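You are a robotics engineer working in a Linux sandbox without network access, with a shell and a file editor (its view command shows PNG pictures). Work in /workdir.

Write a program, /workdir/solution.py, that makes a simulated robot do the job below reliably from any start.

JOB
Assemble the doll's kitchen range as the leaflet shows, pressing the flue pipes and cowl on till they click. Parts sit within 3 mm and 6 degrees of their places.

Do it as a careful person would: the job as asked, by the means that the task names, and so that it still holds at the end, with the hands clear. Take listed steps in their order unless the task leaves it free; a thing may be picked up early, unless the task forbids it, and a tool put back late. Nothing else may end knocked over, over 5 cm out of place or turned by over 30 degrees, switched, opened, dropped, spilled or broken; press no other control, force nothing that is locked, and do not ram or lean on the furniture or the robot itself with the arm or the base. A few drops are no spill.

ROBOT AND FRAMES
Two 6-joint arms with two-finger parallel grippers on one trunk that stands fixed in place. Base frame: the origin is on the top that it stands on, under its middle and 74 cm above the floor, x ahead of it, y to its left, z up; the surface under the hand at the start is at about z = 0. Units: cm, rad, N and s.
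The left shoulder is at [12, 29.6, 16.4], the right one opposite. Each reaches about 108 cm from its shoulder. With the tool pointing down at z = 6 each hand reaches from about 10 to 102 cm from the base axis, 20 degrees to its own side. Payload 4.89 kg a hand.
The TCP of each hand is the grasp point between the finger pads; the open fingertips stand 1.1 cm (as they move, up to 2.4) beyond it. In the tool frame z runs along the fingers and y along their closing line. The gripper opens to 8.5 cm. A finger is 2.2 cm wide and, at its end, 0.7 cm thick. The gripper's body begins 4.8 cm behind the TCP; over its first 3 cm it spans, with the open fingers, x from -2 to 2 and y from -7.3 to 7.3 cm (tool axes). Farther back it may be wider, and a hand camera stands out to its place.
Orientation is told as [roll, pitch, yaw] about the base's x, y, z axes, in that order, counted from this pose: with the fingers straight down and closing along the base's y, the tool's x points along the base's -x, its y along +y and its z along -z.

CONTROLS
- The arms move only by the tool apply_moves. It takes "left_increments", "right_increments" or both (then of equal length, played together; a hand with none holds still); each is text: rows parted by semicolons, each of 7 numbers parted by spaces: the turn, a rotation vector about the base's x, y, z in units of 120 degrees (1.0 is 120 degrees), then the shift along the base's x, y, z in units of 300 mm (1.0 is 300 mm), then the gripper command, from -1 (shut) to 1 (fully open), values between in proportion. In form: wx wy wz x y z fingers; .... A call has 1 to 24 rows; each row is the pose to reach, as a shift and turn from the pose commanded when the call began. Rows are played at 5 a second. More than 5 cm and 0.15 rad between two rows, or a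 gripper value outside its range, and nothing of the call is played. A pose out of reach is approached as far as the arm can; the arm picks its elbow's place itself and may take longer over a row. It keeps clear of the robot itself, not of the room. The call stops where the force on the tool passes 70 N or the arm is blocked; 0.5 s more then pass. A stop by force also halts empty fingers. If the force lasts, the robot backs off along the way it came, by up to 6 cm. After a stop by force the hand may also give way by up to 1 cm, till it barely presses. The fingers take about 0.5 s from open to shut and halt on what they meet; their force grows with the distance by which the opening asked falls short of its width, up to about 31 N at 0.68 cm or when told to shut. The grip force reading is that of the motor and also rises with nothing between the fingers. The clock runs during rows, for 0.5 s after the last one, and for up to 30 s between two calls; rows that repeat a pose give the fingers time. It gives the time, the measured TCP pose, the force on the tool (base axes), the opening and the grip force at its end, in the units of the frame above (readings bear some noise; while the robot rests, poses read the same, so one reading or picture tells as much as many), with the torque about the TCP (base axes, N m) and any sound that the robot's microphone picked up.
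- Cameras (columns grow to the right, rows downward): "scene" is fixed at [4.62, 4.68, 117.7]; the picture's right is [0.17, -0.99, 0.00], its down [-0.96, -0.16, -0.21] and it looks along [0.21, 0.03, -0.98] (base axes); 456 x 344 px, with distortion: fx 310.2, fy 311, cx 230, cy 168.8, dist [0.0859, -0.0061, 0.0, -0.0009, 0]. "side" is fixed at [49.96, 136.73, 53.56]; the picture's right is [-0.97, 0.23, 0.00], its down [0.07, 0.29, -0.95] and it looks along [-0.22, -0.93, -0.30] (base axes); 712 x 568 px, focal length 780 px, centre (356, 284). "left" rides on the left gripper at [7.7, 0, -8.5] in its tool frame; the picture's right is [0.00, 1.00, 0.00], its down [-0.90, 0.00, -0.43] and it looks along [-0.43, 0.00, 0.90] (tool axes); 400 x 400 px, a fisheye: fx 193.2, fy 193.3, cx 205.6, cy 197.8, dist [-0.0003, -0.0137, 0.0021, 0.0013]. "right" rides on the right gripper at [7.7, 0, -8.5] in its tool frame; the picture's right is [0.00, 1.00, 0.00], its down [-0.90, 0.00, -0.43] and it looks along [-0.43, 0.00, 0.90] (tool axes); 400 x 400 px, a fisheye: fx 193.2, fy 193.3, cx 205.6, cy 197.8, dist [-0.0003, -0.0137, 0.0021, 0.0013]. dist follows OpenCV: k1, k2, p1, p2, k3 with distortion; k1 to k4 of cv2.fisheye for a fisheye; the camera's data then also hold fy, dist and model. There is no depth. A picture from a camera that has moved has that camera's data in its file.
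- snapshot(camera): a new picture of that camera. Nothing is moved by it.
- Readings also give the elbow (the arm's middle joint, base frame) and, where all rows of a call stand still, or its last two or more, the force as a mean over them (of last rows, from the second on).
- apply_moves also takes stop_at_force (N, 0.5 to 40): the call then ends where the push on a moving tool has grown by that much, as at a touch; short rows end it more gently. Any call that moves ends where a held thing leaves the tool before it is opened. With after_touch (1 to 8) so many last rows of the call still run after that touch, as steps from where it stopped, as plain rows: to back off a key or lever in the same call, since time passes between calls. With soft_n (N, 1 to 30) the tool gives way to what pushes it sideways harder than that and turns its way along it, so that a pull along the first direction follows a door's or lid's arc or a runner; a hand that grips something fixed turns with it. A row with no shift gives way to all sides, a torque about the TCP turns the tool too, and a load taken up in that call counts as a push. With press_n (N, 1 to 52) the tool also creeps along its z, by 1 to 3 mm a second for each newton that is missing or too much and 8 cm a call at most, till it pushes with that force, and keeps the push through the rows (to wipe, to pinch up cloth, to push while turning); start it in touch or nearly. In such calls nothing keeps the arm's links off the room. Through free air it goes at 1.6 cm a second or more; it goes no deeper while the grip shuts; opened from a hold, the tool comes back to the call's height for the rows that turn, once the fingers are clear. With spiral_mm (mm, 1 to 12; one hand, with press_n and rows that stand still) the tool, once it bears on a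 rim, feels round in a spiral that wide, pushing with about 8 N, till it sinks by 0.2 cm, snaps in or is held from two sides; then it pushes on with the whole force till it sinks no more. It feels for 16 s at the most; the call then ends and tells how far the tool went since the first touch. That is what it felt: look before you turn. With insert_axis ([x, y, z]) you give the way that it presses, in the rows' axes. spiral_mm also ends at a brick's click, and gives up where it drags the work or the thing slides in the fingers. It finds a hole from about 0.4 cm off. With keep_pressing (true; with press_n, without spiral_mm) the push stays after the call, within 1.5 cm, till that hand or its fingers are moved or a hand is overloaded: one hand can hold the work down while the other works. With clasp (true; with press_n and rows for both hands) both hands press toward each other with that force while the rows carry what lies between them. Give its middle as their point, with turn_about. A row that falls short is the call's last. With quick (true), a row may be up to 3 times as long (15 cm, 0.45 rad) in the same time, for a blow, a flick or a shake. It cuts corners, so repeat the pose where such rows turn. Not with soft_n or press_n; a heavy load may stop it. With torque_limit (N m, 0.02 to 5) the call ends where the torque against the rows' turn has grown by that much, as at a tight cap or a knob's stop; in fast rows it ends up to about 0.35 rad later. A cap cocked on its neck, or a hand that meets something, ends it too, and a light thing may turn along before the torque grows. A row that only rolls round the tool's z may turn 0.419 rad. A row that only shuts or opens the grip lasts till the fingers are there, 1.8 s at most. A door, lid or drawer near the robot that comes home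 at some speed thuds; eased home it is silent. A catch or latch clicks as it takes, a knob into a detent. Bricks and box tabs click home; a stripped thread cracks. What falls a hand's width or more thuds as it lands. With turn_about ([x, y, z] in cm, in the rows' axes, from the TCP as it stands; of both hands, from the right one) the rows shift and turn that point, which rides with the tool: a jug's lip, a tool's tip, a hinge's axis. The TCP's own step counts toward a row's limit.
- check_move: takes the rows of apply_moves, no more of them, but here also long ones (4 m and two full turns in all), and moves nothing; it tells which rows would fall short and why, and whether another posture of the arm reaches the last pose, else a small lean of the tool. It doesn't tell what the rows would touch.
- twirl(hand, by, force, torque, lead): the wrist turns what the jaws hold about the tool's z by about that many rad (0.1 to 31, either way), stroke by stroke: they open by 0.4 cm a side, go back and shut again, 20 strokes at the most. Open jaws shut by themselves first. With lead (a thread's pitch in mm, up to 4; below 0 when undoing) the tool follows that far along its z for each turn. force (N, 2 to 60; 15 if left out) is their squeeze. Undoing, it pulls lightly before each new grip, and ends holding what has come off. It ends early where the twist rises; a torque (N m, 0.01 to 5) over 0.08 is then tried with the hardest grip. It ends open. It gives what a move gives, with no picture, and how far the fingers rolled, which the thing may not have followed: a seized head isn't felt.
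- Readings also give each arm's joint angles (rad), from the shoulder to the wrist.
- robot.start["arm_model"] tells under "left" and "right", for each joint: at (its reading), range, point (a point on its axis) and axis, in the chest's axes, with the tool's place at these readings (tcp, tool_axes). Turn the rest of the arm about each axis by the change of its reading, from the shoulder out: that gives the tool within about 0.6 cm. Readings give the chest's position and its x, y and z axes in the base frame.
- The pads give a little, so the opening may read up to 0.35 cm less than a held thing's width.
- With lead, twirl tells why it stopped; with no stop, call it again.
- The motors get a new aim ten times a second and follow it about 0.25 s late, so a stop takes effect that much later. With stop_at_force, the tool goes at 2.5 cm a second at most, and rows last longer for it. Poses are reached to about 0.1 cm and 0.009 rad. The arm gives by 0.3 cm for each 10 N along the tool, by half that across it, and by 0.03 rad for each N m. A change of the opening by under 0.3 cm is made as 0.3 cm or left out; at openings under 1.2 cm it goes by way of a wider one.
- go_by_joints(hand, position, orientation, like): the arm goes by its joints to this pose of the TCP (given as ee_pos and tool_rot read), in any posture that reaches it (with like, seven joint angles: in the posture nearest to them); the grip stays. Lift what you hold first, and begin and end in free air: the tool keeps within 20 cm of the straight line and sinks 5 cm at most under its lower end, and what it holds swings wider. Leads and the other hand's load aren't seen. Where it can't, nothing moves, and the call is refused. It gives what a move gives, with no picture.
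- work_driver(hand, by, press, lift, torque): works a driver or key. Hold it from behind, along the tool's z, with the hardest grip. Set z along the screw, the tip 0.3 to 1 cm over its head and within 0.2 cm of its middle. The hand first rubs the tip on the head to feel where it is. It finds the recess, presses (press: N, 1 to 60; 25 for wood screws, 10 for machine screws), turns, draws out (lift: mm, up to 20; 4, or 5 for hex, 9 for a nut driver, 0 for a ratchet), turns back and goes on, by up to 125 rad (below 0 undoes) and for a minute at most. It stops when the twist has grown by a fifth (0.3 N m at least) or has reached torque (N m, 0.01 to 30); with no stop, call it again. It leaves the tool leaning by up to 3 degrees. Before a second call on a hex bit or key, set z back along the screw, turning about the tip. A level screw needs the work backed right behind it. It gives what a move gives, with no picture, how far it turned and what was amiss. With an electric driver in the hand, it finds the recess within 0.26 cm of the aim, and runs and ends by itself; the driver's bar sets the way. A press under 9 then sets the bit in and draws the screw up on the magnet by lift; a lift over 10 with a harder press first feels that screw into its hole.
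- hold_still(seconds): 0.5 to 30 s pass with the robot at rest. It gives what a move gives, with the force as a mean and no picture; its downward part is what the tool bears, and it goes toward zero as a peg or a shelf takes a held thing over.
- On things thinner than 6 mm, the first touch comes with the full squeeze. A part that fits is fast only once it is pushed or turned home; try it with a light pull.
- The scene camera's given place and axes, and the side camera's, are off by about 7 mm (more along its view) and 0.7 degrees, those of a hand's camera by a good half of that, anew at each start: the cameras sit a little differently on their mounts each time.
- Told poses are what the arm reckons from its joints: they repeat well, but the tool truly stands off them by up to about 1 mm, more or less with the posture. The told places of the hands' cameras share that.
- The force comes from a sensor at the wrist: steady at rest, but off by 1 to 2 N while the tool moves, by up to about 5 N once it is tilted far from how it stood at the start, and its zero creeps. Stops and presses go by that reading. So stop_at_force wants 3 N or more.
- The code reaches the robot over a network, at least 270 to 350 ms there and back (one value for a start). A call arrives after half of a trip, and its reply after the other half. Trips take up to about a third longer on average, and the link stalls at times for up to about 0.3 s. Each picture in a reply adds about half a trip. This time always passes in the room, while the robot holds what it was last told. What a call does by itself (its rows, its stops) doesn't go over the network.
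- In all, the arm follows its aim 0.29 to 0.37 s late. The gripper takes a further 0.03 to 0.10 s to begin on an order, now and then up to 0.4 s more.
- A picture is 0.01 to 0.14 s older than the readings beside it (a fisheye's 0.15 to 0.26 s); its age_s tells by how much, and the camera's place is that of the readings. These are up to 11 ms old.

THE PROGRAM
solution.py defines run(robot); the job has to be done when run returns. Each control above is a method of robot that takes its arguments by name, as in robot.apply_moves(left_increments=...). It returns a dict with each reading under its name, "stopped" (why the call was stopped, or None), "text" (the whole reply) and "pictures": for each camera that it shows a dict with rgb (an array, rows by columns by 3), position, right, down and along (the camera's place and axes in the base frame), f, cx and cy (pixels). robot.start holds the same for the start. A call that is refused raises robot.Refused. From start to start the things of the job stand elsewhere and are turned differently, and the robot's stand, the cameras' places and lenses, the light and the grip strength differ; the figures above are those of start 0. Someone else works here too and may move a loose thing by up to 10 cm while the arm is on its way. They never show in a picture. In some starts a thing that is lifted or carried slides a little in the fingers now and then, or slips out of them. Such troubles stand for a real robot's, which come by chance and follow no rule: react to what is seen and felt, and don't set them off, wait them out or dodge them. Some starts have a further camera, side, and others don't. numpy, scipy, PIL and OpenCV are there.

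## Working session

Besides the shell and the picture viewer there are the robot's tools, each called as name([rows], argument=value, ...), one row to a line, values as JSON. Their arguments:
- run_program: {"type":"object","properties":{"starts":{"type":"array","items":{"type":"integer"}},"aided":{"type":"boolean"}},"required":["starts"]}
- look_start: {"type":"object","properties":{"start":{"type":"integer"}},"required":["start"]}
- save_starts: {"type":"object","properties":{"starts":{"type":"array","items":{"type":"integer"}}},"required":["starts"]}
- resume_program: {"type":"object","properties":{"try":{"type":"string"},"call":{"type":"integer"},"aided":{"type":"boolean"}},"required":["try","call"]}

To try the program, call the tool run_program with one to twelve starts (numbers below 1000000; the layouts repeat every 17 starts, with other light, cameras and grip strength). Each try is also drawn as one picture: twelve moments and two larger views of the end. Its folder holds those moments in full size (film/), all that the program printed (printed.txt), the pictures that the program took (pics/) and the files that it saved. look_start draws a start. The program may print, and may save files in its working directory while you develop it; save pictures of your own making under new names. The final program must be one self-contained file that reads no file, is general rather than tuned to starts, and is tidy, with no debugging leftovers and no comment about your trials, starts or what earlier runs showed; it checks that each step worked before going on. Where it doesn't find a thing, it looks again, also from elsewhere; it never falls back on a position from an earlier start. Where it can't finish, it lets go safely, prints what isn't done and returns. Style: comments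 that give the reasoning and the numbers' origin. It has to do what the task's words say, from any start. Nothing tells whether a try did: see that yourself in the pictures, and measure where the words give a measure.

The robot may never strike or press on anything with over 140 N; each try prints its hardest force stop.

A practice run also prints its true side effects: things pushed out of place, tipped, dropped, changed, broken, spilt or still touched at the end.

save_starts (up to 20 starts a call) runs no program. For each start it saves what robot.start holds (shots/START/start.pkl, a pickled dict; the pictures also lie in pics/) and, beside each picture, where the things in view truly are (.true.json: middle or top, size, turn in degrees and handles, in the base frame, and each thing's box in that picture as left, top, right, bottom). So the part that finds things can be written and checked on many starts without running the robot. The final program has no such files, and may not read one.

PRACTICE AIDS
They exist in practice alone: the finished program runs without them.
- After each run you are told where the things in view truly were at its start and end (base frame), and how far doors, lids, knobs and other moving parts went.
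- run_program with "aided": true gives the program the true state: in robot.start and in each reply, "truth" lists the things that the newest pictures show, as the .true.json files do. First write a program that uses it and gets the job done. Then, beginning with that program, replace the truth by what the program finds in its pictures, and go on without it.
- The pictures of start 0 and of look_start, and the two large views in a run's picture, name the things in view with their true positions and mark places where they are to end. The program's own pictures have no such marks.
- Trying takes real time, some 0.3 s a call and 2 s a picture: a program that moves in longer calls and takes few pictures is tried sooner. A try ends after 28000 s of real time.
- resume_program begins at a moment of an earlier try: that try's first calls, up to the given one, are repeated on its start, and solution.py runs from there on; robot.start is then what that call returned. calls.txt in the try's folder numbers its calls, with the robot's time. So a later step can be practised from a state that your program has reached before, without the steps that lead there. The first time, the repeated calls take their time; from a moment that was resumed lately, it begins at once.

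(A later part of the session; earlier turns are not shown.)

```bash
cd /workdir && cat src/55_world.py src/60_sight.py
```

```text
# --------------------------------------------------------------------------
# What is known of where things are.
# --------------------------------------------------------------------------

@lru_cache(maxsize=None)
def rests(part):
    """The ways in which a part can lie on a flat top, as rotations, upright first.
    It lies steadily where no tilt of 12 degrees would lower its middle."""
    shape = part.shape
    cloud = np.random.default_rng(0).uniform(shape.low, shape.high, (20000, 3))
    hull = ConvexHull(shape.skin - cloud[shape.distance(cloud) < 0].mean(axis=0))
    tilted = np.array([about(Z, a) @ about(Y, 12) @ -Z for a in range(0, 360, 3)])
    found = []
    for *down, depth in sorted(hull.equations, key=lambda face: (face[2] > -0.999, -face[3])):
        if any(np.dot(down, t[:3, :3] @ rest[2]) < -0.9 for rest in found for t in part.turns):
            continue
        if part.order == ROUND:
            down = (np.hypot(*down[:2]), 0, down[2])
        rest = swing(down, -Z)
        if (tilted @ rest @ hull.points[hull.vertices].T).max(axis=1).min() > -depth - 0.003:
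            found.append(rest)
    return found


def headings(part, rest):
    """A rest turned about the vertical, in steps that move the part's rim by about a centimetre."""
    span = 360 / part.order if abs(rest[2, 2]) > 0.99 else 360
    return [about(Z, a) @ rest for a in np.linspace(0, span, int(span * part.shape.radius / 55) + 1, endpoint=False)]


class World:
    def __init__(self):
        self.range = None  # the range's pose; it is fixed on the board, but the board can slide
        self.loose = {}  # the parts that lie about, with their poses
        self.fitted = {}  # the parts in the range, with their poses in it

    def fixed(self):
        room = [(shape, np.eye(4)) for shape in (TABLE, ROOM, MAST, *FEET)]
        if self.range is None:
            return room
        return (room + [(shape, self.range) for shape in (BOARD, RANGE, LEAFLET, *FIXTURES)]
                + [(part.shape, self.range @ at) for part, at in self.fitted.items()])

    def things(self, *but):
        """Everything but the given shapes."""
        things = self.fixed() + [(part.shape, at) for part, at in self.loose.items()]
        return [thing for thing in things if thing[0] not in but]

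    def slot_poses(self, part, holder):
        """The poses in which a door can stand in a holder: upright, or on the side that is far from its knob."""
        panel = part.shape.solids[0]
        for roll, flip in itertools.product((0, -90), (0, 180)) if "door" in part.name else ():
            rotation = about(Z, flip) @ about(X, roll)
            _, length, height = np.abs(rotation @ panel.half)
            if 2 * length < HOLDERS[holder]:
                yield self.range @ pose([*holder.centre[:2], height], rotation) @ inverse(panel.at)

    def holder_of(self, part, at):
        """The holder in which a part stands at a pose, if any."""
        foot = apply(inverse(self.range) @ at, part.shape.solids[0].at[:3, 3])
        return next((holder for holder in HOLDERS if "door" in part.name and abs(at[2, 0]) < 0.2
                     and np.all(np.abs(foot - holder.centre)[:2] < (0.5, 2))), None)

    def ground(self, points):
        """Height of the table, board or plinth under each point."""
        heights = np.zeros(len(points))
        for box in (BOARD.solids[0], RANGE.solids[0]) if self.range is not None else ():
            at = self.range @ box.at
            heights[np.all(np.abs(apply(inverse(at), points)[:, :2]) < box.half[:2], axis=1)] = at[2, 3] + box.half[2]
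        return heights

    def laid(self, shape, rotation, point):
        """The pose of a shape that is let down at a point until it touches."""
        at = pose(point - rotation @ shape.centre, rotation)
        skin = apply(at, shape.skin)
        return shifted(at, Z * (self.ground(skin) - skin[:, 2]).max())

    def tilts(self, shape, point, step):
        """A part that lies across the edge of the board or plinth may lean away from it."""
        ring = np.array([about(Z, a) @ X for a in range(0, 360, 10)])
        heights = self.ground(point + shape.radius * ring)
        if np.ptp(heights) < 0.5:
            return [np.eye(3)]
        return [about(cross(heights @ ring, Z), a) for a in range(0, 52, step)]

    def leanings(self, shape, rotation, point):
        """The tilts at which it lies lowest there, as poses."""
        poses = [self.laid(shape, tilt @ rotation, point) for tilt in self.tilts(shape, point, 2)]
        heights = np.array([apply(at, shape.centre)[2] for at in poses])
        return [poses[i] for i in np.flatnonzero(heights == ndimage.minimum_filter1d(heights, 9))]


# --------------------------------------------------------------------------
# Measuring: a shape's edges are drawn into the pictures, and its pose is
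# moved until they lie on the edges that are seen there.
# --------------------------------------------------------------------------

def first_hits(things, eye, rays):
    """Depth and paint of the nearest thing along each unit ray."""
    depths, paints = np.full(len(rays), np.inf), np.full(len(rays), "", dtype="U8")
    for shape, at in things:
        ahead = apply(at, shape.centre) - eye
        near = np.flatnonzero(ahead @ ahead - np.maximum(rays @ ahead, 0) ** 2 < shape.radius ** 2)
        if len(near):
            depth, member = shape.cast(apply(inverse(at), eye), rays[near] @ at[:3, :3])
            nearer = depth < depths[near]
            depths[near[nearer]], paints[near[nearer]] = depth[nearer], shape.paints[member[nearer]]
    return depths, paints


class Picture:
    """A new picture of a hand's camera, with the robot as it stood."""

    def __init__(self, arm):
        data = arm.robot.snapshot(camera=arm.name)["pictures"][arm.name]
        self.arm, self.tool = arm, arm.tool
        self.hand = hand_shape(round(arm.width, 1))
        self.robot = np.vstack([arm.balls(arm.tool, WIDE)[:32], arm.other.balls(arm.other.tool, WIDE), POLE[3:]])
        self.focal, self.centre = np.array([data["f"], data["fy"]]), np.array([data["cx"], data["cy"]])
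        self.lens = [*np.array(data["dist"])[::-1], 1.0]
        self.image = cv2.GaussianBlur(data["rgb"].astype(np.float32), (0, 0), 0.6)
        self.grain = 1 + 3 * np.median(np.linalg.norm(np.diff(self.image[60:220, 80:320], axis=0), axis=2))
        self.paints = None  # worked out when parts are sought in it

    @property
    def camera(self):
        return self.tool @ self.arm.mount

    @property
    def eye(self):
        return self.camera[:3, 3]

    def pixels(self, points):
        local = apply(inverse(self.camera), points)
        radius = np.maximum(np.hypot(local[..., 0], local[..., 1]), 1e-9)
        off_axis = np.arctan2(radius, local[..., 2])
        scale = off_axis * np.polyval(self.lens, off_axis ** 2) / radius
        return local[..., :2] * scale[..., None] * self.focal + self.centre

    def rays(self, pixels):
        flat = (pixels - self.centre) / self.focal
        off_axis = radius = np.maximum(np.linalg.norm(flat, axis=1), 1e-9)
        for _ in range(3):
            off_axis = radius / np.polyval(self.lens, off_axis ** 2)
        return np.column_stack([flat * (np.sin(off_axis) / radius)[:, None], np.cos(off_axis)]) @ self.camera[:3, :3].T

    def in_field(self, pixels):
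        """Within the lens's circle, and above the rows that the hand's body fills."""
        return (np.linalg.norm(pixels - self.centre, axis=-1) < 200) & np.all((pixels > 4) & (pixels < [395, 330]), axis=-1)

    def behind_arms(self, rays, depths):
        ahead = self.robot[:, :3] - self.eye
        along = rays @ ahead.T
        return np.any((along > 0) & (along < depths[:, None])
                      & ((ahead ** 2).sum(axis=1) - along ** 2 < self.robot[:, 3] ** 2), axis=1)

    def shows(self, point, things):
        rays, depths = unit([point - self.eye]), np.array([np.linalg.norm(point - self.eye)])
        return (self.in_field(self.pixels(point)) and not self.behind_arms(rays, depths)[0]
                and first_hits([*things, (self.hand, self.tool)], self.eye, rays)[0][0] > depths[0] - 1)

    def outline(self, shape, at, things):
        """The edge points that should be seen: where they are, the step of one pixel
        across each edge, and how plain it is: 0 a crease, 1 a change of paint, 2 the silhouette."""
        points, tangents = shape.edges(apply(inverse(at), self.eye))
        kept = np.abs(shape.distance(points)) < 0.02
        points, tangents = apply(at, points[kept]), tangents[kept] @ at[:3, :3].T
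        depths = np.linalg.norm(points - self.eye, axis=1)
        rays = (points - self.eye) / depths[:, None]
        across = np.cross(rays, tangents)
        kept = (self.in_field(self.pixels(points)) & (np.linalg.norm(across, axis=1) > 0.25)
                & (first_hits([(shape, at)], self.eye, rays)[0] > depths - 0.03) & ~self.behind_arms(rays, depths))
        points, depths = points[kept], depths[kept]
        steps = unit(across[kept]) * (depths / self.focal[0])[:, None]
        # Within 2.5 pixels of something in front, that thing's edge would be taken for this one.
        kept, sides = np.ones(len(points), bool), []
        for sign in (-1, 1):
            kept &= first_hits(things, self.eye, unit(points + 2.5 * sign * steps - self.eye))[0] > depths - 0.25
            kept &= first_hits([(self.hand, self.tool)], self.eye, unit(points + 3 * sign * steps - self.eye))[0] > 50
            eye, rays = apply(inverse(at), self.eye), unit(points + 0.6 * sign * steps - self.eye) @ at[:3, :3]
            depth, member = shape.cast(eye, rays)
            paint, depth = np.where(np.isfinite(depth), shape.paints[member], ""), np.minimum(depth, 100)
            sides.append((paint, depth, shape.normals(eye + rays * depth[:, None], member)))
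        (paint_a, depth_a, normal_a), (paint_b, depth_b, normal_b) = sides
        plain = (paint_a != paint_b) * (1 + ((paint_a == "") | (paint_b == "")))
        creased = (paint_a != "") & (((normal_a * normal_b).sum(axis=1) < 0.8) | (np.abs(depth_a - depth_b) > 0.5))
        kept &= (plain > 0) | creased
        return points[kept], steps[kept], plain[kept]

    def edges_beside(self, points, steps, reach):
        """For each point, how many steps off the likeliest edge lies, and how sure that edge is (0 to 1)."""
        pixels = self.pixels(points)
        across = self.pixels(points + steps) - pixels
        offsets = np.arange(-reach - 1, reach + 1.01, 0.5)
        line = pixels[:, None] + offsets[:, None] * across[:, None]
        profile = sum(cv2.remap(self.image, (line + aside * across[:, None, ::-1] * [1, -1]).astype(np.float32),
                                None, cv2.INTER_CUBIC) for aside in (-1.2, 0, 1.2)) / 3
        slope = np.linalg.norm(profile[:, 2:] - profile[:, :-2], axis=2)
        before, here, after = slope[:, :-2], slope[:, 1:-1], slope[:, 2:]
        merit = (here >= np.maximum(before, after)) * here ** 0.7 * np.exp(-0.5 * (offsets[2:-2] / (0.6 * reach)) ** 2)
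        best = np.arange(len(points)), merit.argmax(axis=1)
        before, here, after = before[best], here[best], after[best]
        peak = 0.25 * np.clip((before - after) / np.minimum(before - 2 * here + after, -1e-6), -1, 1)
        return offsets[2:-2][best[1]] + peak, (merit[best] > 0) * here ** 2 / (here ** 2 + self.grain ** 2)


def leeway(shifts, degrees, axes=np.eye(3), pivot=(0, 0, 0)):
    """What is known of a pose beforehand, as weights: it is so many cm and degrees
    off along these axes, and turns about a pivot that is given from its middle."""
    spreads = np.concatenate([np.ones(3) * shifts, np.ones(3) * np.radians(degrees)])
    frame = np.block([[axes, 0 * axes], [np.cross(pivot, axes.T).T, axes]])
    return frame @ np.diag(spreads ** -2.0) @ frame.T


# Told poses are off by up to 1 mm with the posture, so no one picture counts for more than this.
POSTURE = np.linalg.inv(leeway(0.03, 0.15))


def fit(shape, guess, known, pictures, things, reaches=(4, 3, 2, 2), calibrate=None):
    """The pose that matches the pictures' edges, and the share of its outline that is found
    there. With an arm to calibrate, the place of that arm's camera is fitted along with it."""
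    at, found, prior = guess, [], np.zeros((12, 12))
    prior[:6, :6], prior[6:, 6:] = known, leeway(0.4, 0.6) if calibrate else leeway(1e-4, 1e-4)
    for reach in reaches:
        centre, found, views = apply(at, shape.centre), [], []
        for picture in pictures:
            points, steps, plain = picture.outline(shape, at, things)
            if np.count_nonzero(plain) < 5:
                continue
            misses, sure = picture.edges_beside(points, steps, reach)
            found.append((sure * np.exp(-0.5 * misses ** 2))[plain > 0])
            normals, axes = steps / (steps ** 2).sum(axis=1)[:, None], picture.tool[:3, :3]
            lever = np.cross(axes.T, centre - picture.eye).T
            # Faint edges count once the plain ones are close.
            views.append((np.hstack([normals, np.cross(points - centre, normals)]), misses,
                          sure * (plain >= min(2, reach - 3)),
                          np.hstack([np.eye(6), -np.block([[axes, lever], [0 * axes, axes]])])))
        back = np.concatenate([twist(at, guess, shape.centre),
                               twist(calibrate.mount, MOUNT, np.zeros(3)) if calibrate else np.zeros(6)])
        change = np.zeros(12)
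        for width in (2 * reach, reach, 0.6 * reach - 0.5, 0.6 * reach - 0.5):
            weights, pull = prior.copy(), prior @ back
            for slopes, misses, sure, chain in views:
                # Edges are good to 0.3 pixels, and about three neighbours share their error.
                trust = sure / (3 * 0.3 ** 2) / (1 + ((misses - slopes @ chain @ change) / width) ** 2) ** 2
                own = slopes.T @ (slopes * trust[:, None])
                softened = chain.T @ np.linalg.inv(np.eye(6) + own @ POSTURE)
                weights += softened @ own @ chain
                pull += softened @ slopes.T @ (trust * misses)
            change = np.linalg.solve(weights, pull)
        at = twisted(at, change[:6], shape.centre)
        if calibrate:
            calibrate.mount = twisted(calibrate.mount, change[6:], np.zeros(3))
    return at, float(np.concatenate(found).mean()) if found else 0.0
```

```bash
cd /workdir && cat src/65_find.py src/70_plan.py
```

```text
# --------------------------------------------------------------------------
# Finding: each pixel is likened to the kit's paints, and drawings of a part,
# in every way that it can lie, are matched to the patches of its paint.
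# --------------------------------------------------------------------------

# Mean and spread of each paint's tone, beside that of the table in the same
# light: the logarithms of brightness, of red over blue and of green over both.
TONES = {"table": ((0, 0, 0), (0.07, 0.02, 0.01)), "board": ((-0.23, 0.2, 0.04), (0.08, 0.02, 0.01)),
         "black": ((-1, -0.08, -0.02), (0.27, 0.07, 0.02)), "coal": ((-1.25, 0.15, -0.07), (0.27, 0.18, 0.04)),
         "silver": ((-0.2, -0.07, -0.01), (0.4, 0.06, 0.02)), "loaf": ((-0.46, 0.85, 0.08), (0.12, 0.1, 0.03)),
         "cream": ((0.02, 0.09, 0.03), (0.15, 0.04, 0.015)), "brass": ((-0.75, 1, 0.28), (0.35, 0.33, 0.1)),
         "copper": ((-0.7, 0.85, -0.05), (0.55, 0.35, 0.05)), "blue": ((-0.66, -0.64, 0), (0.25, 0.17, 0.03)),
         "lining": ((-1, 1.1, -0.08), (0.7, 0.45, 0.07)),
         "green": ((-1.3, -0.12, 0.3), (0.5, 0.1, 0.1)), "slate": ((-0.7, -0.03, -0.02), (0.25, 0.1, 0.03))}
PAINTS = list(TONES)[2:]
ANY, SEEN = len(PAINTS), len(PAINTS) + 1  # two more layers of a picture's paints
SEARCHED = ((-6, 54), (-58, 58))  # the table between the robot's bases, the leaflet and its edges


def tone_of(colours):
    return np.log(colours + 8) @ np.float32([[1 / 3, 1, -0.5], [1 / 3, 0, 1], [1 / 3, -1, -0.5]])


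def local_median(tone, counted, window):
    """The other pixels are set to the lowest and the highest value in turn, which doesn't sway it."""
    scale, level = np.float32([80, 200, 400]), np.median(tone[counted], axis=0)
    others = (np.cumsum(~counted).reshape(400, 400, 1) % 2) * 255
    coded = np.clip(np.where(counted[..., None], (tone - level) * scale + 128.5, others), 0, 255)
    return (cv2.medianBlur(np.uint8(coded), window) - np.float32(128)) / scale + level


def tones(picture, world):
    """The picture's tones with the light taken out, and masks of where bare table and board would be seen."""
    pixels = np.stack(np.meshgrid(*[np.arange(0.5, 400, 2)] * 2), axis=-1).reshape(-1, 2)
    rays = picture.rays(pixels)
    depths, paints = first_hits([*world.fixed(), (picture.hand, picture.tool)], picture.eye, rays)
    seen = (picture.in_field(pixels) & ~picture.behind_arms(rays, depths) & np.isin(paints, ("table", "board")))
    masks = [cv2.resize(mask.reshape(200, 200).astype(np.uint8), (400, 400), interpolation=cv2.INTER_NEAREST)
             for mask in (seen, (paints == "table") & (world.range is not None))]
    seen, on_table = cv2.erode(masks[0], np.ones((5, 5))) > 0, masks[1] > 0
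    tone = tone_of(picture.image)
    light = tone - np.where(on_table[..., None], 0, np.float32(TONES["board"][0]))
    rough = local_median(light, seen, 201)
    if world.range is not None:
        # Then over 10 cm, with dark pixels counted a quarter: the hob would fill most of that.
        counted = seen & ((light - rough)[..., 0] > -0.4) | seen & (np.arange(400) % 4 == 0)
        rough = local_median(light, counted, int(5 * picture.focal[0] / (picture.eye[2] + 2)) * 2 + 1)
    near = [cv2.dilate(mask.astype(np.uint8), np.ones((5, 5))) > 0 for mask in (on_table, ~on_table)]
    return tone - rough, seen, near


def paint_layers(picture, world):
    """For each pixel how like each paint it is, how unlike the ground, and whether it is seen."""
    if picture.paints is None:
        tone, seen, near = tones(picture, world)

        def density(mean, spread):
            return (1 + (((tone - np.float32(mean)) / np.float32(spread)) ** 2).sum(axis=-1) / 6) ** -4.5 / np.prod(spread)

        ground = 0
        for mask, (mean, spread) in zip(near, TONES.values()):
            shadow = density(np.add(mean, (-0.3, 0, 0)), np.multiply(spread, (2, 1.5, 1.5)))
            ground = ground + mask * (3 * density(mean, spread) + 0.5 * shadow)
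        each = np.dstack([density(*TONES[paint]) for paint in PAINTS])
        best = each.max(axis=-1, keepdims=True)
        painted = best / (best + ground[..., None])
        layers = np.dstack([painted * np.sqrt(each / best), painted, np.ones((400, 400))])
        picture.paints = np.uint8(255 * layers * seen[..., None])
    return picture.paints


def layers_at(picture, world, points):
    column, row = np.moveaxis(np.clip(picture.pixels(points).round().astype(int), 0, 399), -1, 0)
    return paint_layers(picture, world)[row, column].astype(np.float32) / 255


class Patch:
    """The paints about a point of a picture, on a grid that suits a shape's size."""

    def __init__(self, picture, world, shape, middle, slide):
        self.shape, self.eye, self.slide = shape, picture.eye, slide
        cells = np.stack(np.meshgrid(*[np.arange(-18 - slide, 19 + slide)] * 2), axis=-1)
        self.grid = middle + (shape.radius + 0.4) / 17 * cells @ swing(Z, middle - self.eye)[:, :2].T
        self.layers = layers_at(picture, world, self.grid)
        self.rays = unit(self.grid[slide:slide + 37, slide:slide + 37].reshape(-1, 3) - self.eye)

    def match(self, at):
        """Slides a drawing of the shape over the patch. Gives the best share of pixels that agree,
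        among those in the drawing and the painted ones just outside it, and where that is."""
        paints = first_hits([(self.shape, at)], self.eye, self.rays)[1].reshape(37, 37)

        def overlap(layer, mask):
            return cv2.matchTemplate(np.ascontiguousarray(self.layers[..., layer]), np.float32(mask), cv2.TM_CCORR)

        inside = paints != ""
        filled = ndimage.binary_fill_holes(inside)
        ring = ndimage.binary_dilation(filled, iterations=3) & ~filled
        agree = sum(overlap(PAINTS.index(paint), paints == paint) for paint in np.unique(paints[inside]))
        share = agree / (0.7 * overlap(SEEN, inside) + 0.3 * inside.sum() + overlap(ANY, ring) + 1)
        row, column = np.unravel_index(share.argmax(), share.shape)
        return share.max(), self.grid[row + 18, column + 18]


def sighted(world, shape, rotation, eye, point):
    """The pose of a shape that lies on the line of sight through a point."""
    for _ in range(2):
        at = world.laid(shape, rotation, point)
        point = eye + (point - eye) * (apply(at, shape.centre)[2] - eye[2]) / (point[2] - eye[2])
    return world.laid(shape, rotation, point)


def showing(pictures, point, things):
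    """The pictures that show a point, the nearest first."""
    pictures = [p for p in pictures if np.linalg.norm(p.eye - point) < 42 and p.shows(point, things)]
    return sorted(pictures, key=lambda p: np.linalg.norm(p.eye - point))


def paint_map(pictures, world):
    """The paints as from above, at 0.4 cm a cell; near pictures count most."""
    grid = np.stack(np.meshgrid(*(np.arange(*span, 0.4) for span in SEARCHED), [1.6], indexing="ij"), axis=-1)[:, :, 0]
    total = sum(layers_at(p, world, grid) * (30 / np.linalg.norm(grid - p.eye, axis=-1, keepdims=True)) ** 10
                for p in pictures)
    return grid, total / (total[..., SEEN:] + 0.02)


def spots(shape, grid, layers):
    """Where there are patches of a shape's main paint that have about its size."""
    paint = layers[..., PAINTS.index(shape.paints[0])]
    heat = ndimage.gaussian_filter(paint, shape.radius) - 0.7 * ndimage.gaussian_filter(paint, 2.5 * shape.radius)
    peaks = (heat == ndimage.maximum_filter(heat, 7)) & (heat > 0.2 * heat.max()) & (heat > 0.02)
    return grid[peaks][np.argsort(-heat[peaks])[:12]]


def settle(part, guess, pictures, world, reaches=(4, 3, 2, 2)):
    """Fits a loose part. Where that comes near to a way in which it can lie, it does lie so."""
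    things, part = world.things(part.shape), part.plain
    shape = part.shape
    at, found = fit(shape, guess, leeway((0.5, 0.5, 0.15), (6, 6, 15)), pictures, things, reaches)
    lying = []
    for rest in rests(part):
        down = min(((at @ spin)[:3, :3] @ -rest[2] for spin in part.turns), key=lambda d: d[2])
        if down[2] < -0.5:
            lying += world.leanings(shape, swing(down, -Z) @ at[:3, :3], apply(at, shape.centre))
    guess = min(lying, key=lambda p: gap(p, at)[1], default=None)
    if guess is None or gap(guess, at)[1] > 35:
        return at, found
    slack = 0.5 if len(world.tilts(shape, apply(at, shape.centre), 30)) == 1 else 2
    snapped = fit(shape, guess, leeway((0.3, 0.3, 0.04), (slack, slack, 8)), pictures, things, (3, 2))
    return snapped if snapped[1] > found - 0.1 else (at, found)


def spun(part, at, pictures):
    """Turns a round part about its axis to where its wires stand out most from what lies beside them."""
    if not part.wires:
        return at
    marks = np.vstack([apply(rod.at, spread(rod.half[2], 0.1)[:, None] * Z) for rod in part.wires])
    spins = [pose(rotation=about(Z, a)) for a in range(0, 360, 2)]
    points, score = np.array([apply(at @ spin, marks) for spin in spins]), np.zeros(len(spins))
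    for picture in pictures:
        away = (points - picture.eye).reshape(-1, 3)
        front = first_hits([(part.plain.shape, at), (picture.hand, picture.tool)], picture.eye, unit(away))[0]
        seen = (front > np.linalg.norm(away, axis=1)).reshape(len(spins), -1)
        tone = tone_of(cv2.remap(picture.image, np.float32(picture.pixels(points)), None, cv2.INTER_LINEAR))
        odd = (tone - ndimage.median_filter(tone, (25, 1, 1), mode="wrap")) / (0.1, 0.1, 0.02)
        score += (np.minimum(np.linalg.norm(odd, axis=2), 4) * seen).sum(axis=1) / np.linalg.norm(away[0]) ** 2
    return at @ spins[ndimage.gaussian_filter1d(score, 1, mode="wrap").argmax()]


def merit(part, at, found, pictures, world):
    """How well a pose explains the pictures' paints and edges, from 0 to 1. Some
    parts look much the same upside down, and few do lie so: that counts for less."""
    shape = part.plain.shape
    paint = np.mean([Patch(p, world, shape, apply(at, shape.centre), 1).match(at)[0] for p in pictures])
    usual = at[2, 2] > 0.6 or "door" in part.name or "pipe" in part.name
    skin = apply(at, shape.skin)
    lies = abs((skin[:, 2] - world.ground(skin)).min()) < 0.3
    return paint * (0.3 + 0.7 * found) * (1 if usual else 0.85) * (1 if lies else 0.75)


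def recognise(part, point, pictures, world):
    """The merit and pose of a part, if it is the thing that lies at about this point."""
    plain, shape, pictures = part.plain, part.plain.shape, showing(pictures, point, world.fixed())[:3]
    if not pictures:
        return 0.0, None
    patch, tries = Patch(pictures[0], world, shape, point, 12), []
    for rest, tilt in itertools.product(rests(plain), world.tilts(shape, point, 14)):
        matches = [(*patch.match(sighted(world, shape, tilt @ rotation, patch.eye, point)), tilt @ rotation)
                   for rotation in headings(plain, rest)]
        shares = np.array([match[0] for match in matches])
        peaks = np.flatnonzero(shares == ndimage.maximum_filter1d(shares, 3, mode="wrap"))
        tries += [(*matches[i], rest is rests(plain)[0]) for i in peaks[np.argsort(-shares[peaks])[:4]]]
    tries.sort(key=lambda t: -t[0])
    results = [(0.0, None)]
    for share, where, rotation, _ in [t for t in tries if t[3]][:2] + [t for t in tries if not t[3]][:4]:
        if share > max(0.2, 0.7 * tries[0][0]):
            at, found = settle(part, sighted(world, shape, rotation, patch.eye, where), pictures, world)
            results.append((merit(part, at, found, pictures, world), at))
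    return max(results, key=lambda r: r[0])


def find_range(pictures, world):
    """The range's rough pose: it is the only green thing on the table, and it faces the robot."""
    grid, layers = paint_map(pictures, world)
    heat = ndimage.gaussian_filter(layers[..., PAINTS.index("green")], 10)
    point = grid.reshape(-1, 3)[heat.argmax()]
    picture = min(pictures, key=lambda p: np.linalg.norm(p.eye - point))
    height = BOARD_TOP + RANGE.centre[2]

    def at_height(p):
        return picture.eye + (p - picture.eye) * (height - picture.eye[2]) / (p[2] - picture.eye[2])

    def standing(p, yaw):
        return pose(at_height(p) - about(Z, yaw) @ RANGE.centre, about(Z, yaw))

    patch = Patch(picture, world, RANGE, at_height(point), 12)
    share, where, yaw = max(((*patch.match(standing(point, yaw)), yaw) for yaw in range(-40, 41, 5)), key=lambda t: t[0])
    for p in pictures:
        p.paints = None  # they were worked out without the board
    return standing(where, yaw) if share > 0.4 else None


def in_holder(part, guess, pictures, world, least_yellow):
    """The merit and pose of a door, if it stands at about this pose or the other way round. Its faces
    then look like the board, so its edges tell, and the yellow of its knob which way it faces."""
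    shape, middle = part.shape, apply(guess, part.shape.solids[0].at[:3, 3])
    views = showing(pictures, middle + Z, world.fixed())[:4]

    def yellowness(at):
        spot, total = apply(at, part.pinches[0].point), 0
        for p in views:
            if shape.paints[shape.cast(apply(inverse(at), p.eye), unit([spot - p.eye]) @ at[:3, :3])[1][0]] == "brass":
                ring = np.array([swing(Z, spot - p.eye) @ about(Z, a) @ X for a in range(0, 360, 45)])
                pixels = np.float32(p.pixels(spot + np.array([0.2 * ring, 0.9 * ring])))
                inner, outer = tone_of(cv2.remap(p.image, pixels, None, cv2.INTER_LINEAR)) @ (0, 1, 3)
                total += np.percentile(inner, 75) - np.median(outer) - 0.25
        return total

    guess = max(guess, turned(guess, about(Z, 180), middle), key=yellowness)
    at, found = fit(shape, guess, leeway((0.1, 0.2, 0.03), (0.5, 1.5, 0.7)), views, world.things(shape), (3, 3, 2, 2))
    return (found, at) if views and yellowness(at) > least_yellow else (0.0, None)


def identify(parts, pictures, world):
    """Enters the parts that the pictures show. Parts of one paint can pass
    for each other, so the places are shared out for the best sum of merits."""
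    grid, layers = paint_map(pictures, world)
    places, claims = [], {}
    for row, part in enumerate(parts):
        results = [recognise(part, point, pictures, world) for point in spots(part.shape, grid, layers)]
        results += [in_holder(part, next(world.slot_poses(part, holder)), pictures, world, 0.2)
                    for holder, slot in HOLDERS.items() if "door" in part.name and 0 < slot - 2 * part.shape.high[1] < 0.5]
        for score, at in results:
            if score > 0.2:
                middle = apply(at, part.shape.centre)
                column = next((i for i, p in enumerate(places) if np.linalg.norm(p - middle) < 1.6), len(places))
                places[column:column + 1] = [middle]
                claims[row, column] = max(claims.get((row, column), (0, None)), (score, at), key=lambda r: r[0])
    merits = np.array([[claims.get((row, column), [0])[0] for column in range(len(places))] for row in range(len(parts))])
    for row, column in sorted(zip(*linear_sum_assignment(-merits ** 2)), key=lambda pair: -merits[pair]):
        others = [(part.shape, at) for part, at in world.loose.items()]
        if merits[row, column] and distances(others, places[column][None], 2)[0] > 0.9:
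            world.loose[parts[row]] = claims[row, column][1]




# --------------------------------------------------------------------------
# Planning: a grasp has to suit both the place where a part lies and the place
# where it goes. Where none does, the part is put down and taken anew.
# --------------------------------------------------------------------------

HOVER = 4.0  # the hand stops so far above a grasp to look
GAPE = 0.6  # the jaws open by so much to let go


class Grasp:
    """The tool's pose in a part's frame."""

    def __init__(self, part, pinch, lean, flip, bite):
        depth, aside, cost = bite
        y, z = flip * pinch.axis, about(pinch.axis, lean) @ (X if pinch.axis[2] else -Z)
        x = cross(y, z)
        self.part, self.pinch, self.cost = part, pinch, pinch.cost + cost
        self.tool = pose(pinch.point + z * (depth - finger_tip(pinch.width)) + x * aside, np.column_stack([x, y, z]))
        self.tips = np.array([(1.1 * s, (pinch.width / 2 + 0.68) * t, finger_tip(pinch.width), 1) for s in (-1, 1) for t in (-1, 1)])

    def hand(self, wider):
        return hand_shape(round(self.pinch.width + wider, 1))

    def opening(self):
        """For letting go; under 1.2 cm the jaws would go by way of a wider one."""
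        return max(self.pinch.width + GAPE, 1.3)

    @cached_property
    def fits(self):
        return (is_clear([(self.part.plain.shape, np.eye(4))], self.hand(0.25), self.tool, 0.04)
                and is_clear([(self.part.shape, np.eye(4))], self.hand(self.pinch.room), self.tool, 0.1))


@lru_cache(maxsize=None)
def grasps(part):
    return [Grasp(part, pinch, lean, flip, bite) for pinch in part.pinches
            for lean, flip, bite in itertools.product(range(0, 360, 15), (1, -1), BITES)]


def way_back(tool):
    """The open hand comes and goes as steeply as its pads let it."""
    return unit(Z - tool[2, 1] * tool[:3, 1])


class Berth:
    """A place where a part is taken or left: a pose on the ground, or else its seat."""

    def __init__(self, part, world, at=None):
        self.part, self.world, self.at = part, world, at
        # What is measured along with the part may come nearer than what is known from other pictures.
        things = world.things(part.shape)
        apart = [other.shape for other in world.loose] + [s for s in FIXTURES if at is None or s is not world.holder_of(part, at)]
        self.fixed, self.loose = ([thing for thing in things if (thing[0] in apart) == loose] for loose in (False, True))
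        self.poses, self.lean, self.is_roomy, self.pose_for = map(
            lru_cache(maxsize=None), (self.poses, self.lean, self.is_roomy, self.pose_for))

    def poses(self, grasp):
        """The part's pose in each of the turns that make no difference to it."""
        at = self.world.range @ self.part.let_go(grasp.pinch) if self.at is None else self.at
        return at @ np.array(self.part.turns)

    def lean(self, grasp):
        """The cost of the tool's lean in each of them, if the wrist and the fingertips are above the ground."""
        tools = self.poses(grasp) @ grasp.tool
        degrees = np.degrees(np.arccos(np.clip(-tools[:, 2, 2], -1, 1)))
        tips = (grasp.tips @ tools.transpose(0, 2, 1))[..., :3].reshape(-1, 3)
        clear = (tips[:, 2] - self.world.ground(tips)).reshape(len(tools), -1).min(axis=1) > 0.08
        return np.where((degrees < 62) & clear, (degrees / 35) ** 2, np.inf)

    def ways(self, grasp, tool):
        """The ways of the open and the shut hand, as offsets from a pose."""
        out, travel = Z, HOVER
        if self.at is None:
            out, travel = self.world.range[:3, :3] @ self.part.out, self.part.travel - grasp.pinch.short + (1.5 if self.part.out[2] else 0.6)
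        return np.outer((0, 0.6, 1.5, HOVER), way_back(tool)), np.outer((0, 0.3, 0.6, 1), travel * out)

    def is_roomy(self, grasp, index):
        at = self.poses(grasp)[index]
        tool = at @ grasp.tool
        wider = grasp.opening() - grasp.pinch.width if self.at is None else grasp.pinch.room
        for way, hand, own in zip(self.ways(grasp, tool), (grasp.hand(wider), grasp.hand(0)), ([(self.part.plain.shape, at)], [])):
            for offset in way:
                there = shifted(tool, offset)
                if not (is_clear(self.fixed, hand, there, 0.08) and is_clear(self.loose, hand, there, 0.3)
                        and is_clear(own, hand, there, 0.08)):
                    return False
        return True

    def pose_for(self, arm, grasp):
        """The turn of the part in which an arm can best use a grasp here, or None."""
        options, now = [], arm.kinematics.solve(arm.aim, -0.1)
        for index in np.flatnonzero(np.isfinite(self.lean(grasp))):
            q = arm.kinematics.solve(self.poses(grasp)[index] @ grasp.tool, 0.15)
            if q is not None:
                options.append((self.lean(grasp)[index] + abs(q[4] - np.pi / 2) + 0.1 * abs(q[5] - now[5]), index))
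        for _, index in sorted(options):
            tool = self.poses(grasp)[index] @ grasp.tool
            ends = [tool] + [shifted(tool, way[-1]) for way in self.ways(grasp, tool)]
            if (grasp.fits and self.is_roomy(grasp, index)
                    and all(can_stand(arm, end, WIDE, self.fixed + self.loose) for end in ends)):
                return self.poses(grasp)[index]
        return None


@dataclass
class Move:
    arm: Arm
    grasp: Grasp
    start: np.ndarray  # the part's poses at both ends, in the range's frame, since the board can slide
    end: np.ndarray
    final: bool
    cost: float


def transfer(a, b, arms, shunned=()):
    """The cheapest move between two berths. The first arm is preferred, as it is out already."""
    options = [(grasp.cost + a.lean(grasp).min() + b.lean(grasp).min() + 0.4 * rank + 1.5 * shunned.count(grasp), arm, grasp)
               for grasp in grasps(a.part) for rank, arm in enumerate(arms)]
    for cost, arm, grasp in sorted(options, key=lambda option: option[0]):
        if np.isfinite(cost) and b.pose_for(arm, grasp) is not None and a.pose_for(arm, grasp) is not None:
            start, end = (inverse(a.world.range) @ berth.pose_for(arm, grasp) for berth in (a, b))
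            return Move(arm, grasp, start, end, b.at is None, cost)
    return None


def free_spots(part, world):
    """The roomiest places on the board behind the range, where both arms reach from all sides."""
    points = apply(world.range, [(x, y, 1) for x in range(9, 19) for y in range(-20, 21)])
    things = [thing for thing in world.things(part.shape) if thing[0] not in (BOARD, TABLE)]
    room = distances(things, points, 12) - 0.08 * np.abs(points[:, 1])
    best = points[room.argmax()]
    return [best, points[np.argmax(room - 20 * (np.linalg.norm(points - best, axis=1) < 8))]]


def plan_move(part, world, arms, shunned=()):
    """The next move of a part on its way to its seat."""
    here, seat = Berth(part, world, world.loose[part]), Berth(part, world)
    move = transfer(here, seat, arms, shunned)
    if move:
        return move
    poses = [at for holder in HOLDERS for at in world.slot_poses(part, holder)
             if is_clear(here.loose, part.shape, at, 0.02)]
    poses += [world.laid(part.shape, about(Z, a) @ rest, spot) for spot in free_spots(part, world) for rest in rests(part.plain)
              for a in range(0, 360 // part.order if abs(rest[2, 2]) > 0.99 else 360, 45)]
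    stops = [Berth(part, world, at) for at in poses]
    goals, routes = [seat], []
    for _ in range(3):  # backwards from the seat, by one more stop each time
        nearer = []
        for stop in stops:
            onward = next(filter(None, (transfer(stop, goal, arms) for goal in goals)), None)
            if onward:
                nearer.append(stop)
                move = transfer(here, stop, arms, shunned)
                if move:
                    routes.append((move.cost + onward.cost, move))
            if len(routes) > 2:
                break
        if routes:
            return min(routes, key=lambda route: route[0])[1]
        stops, goals = [stop for stop in stops if stop not in nearer], nearer
    raise Trouble(f"no grasp was found for the {part.name}")
```

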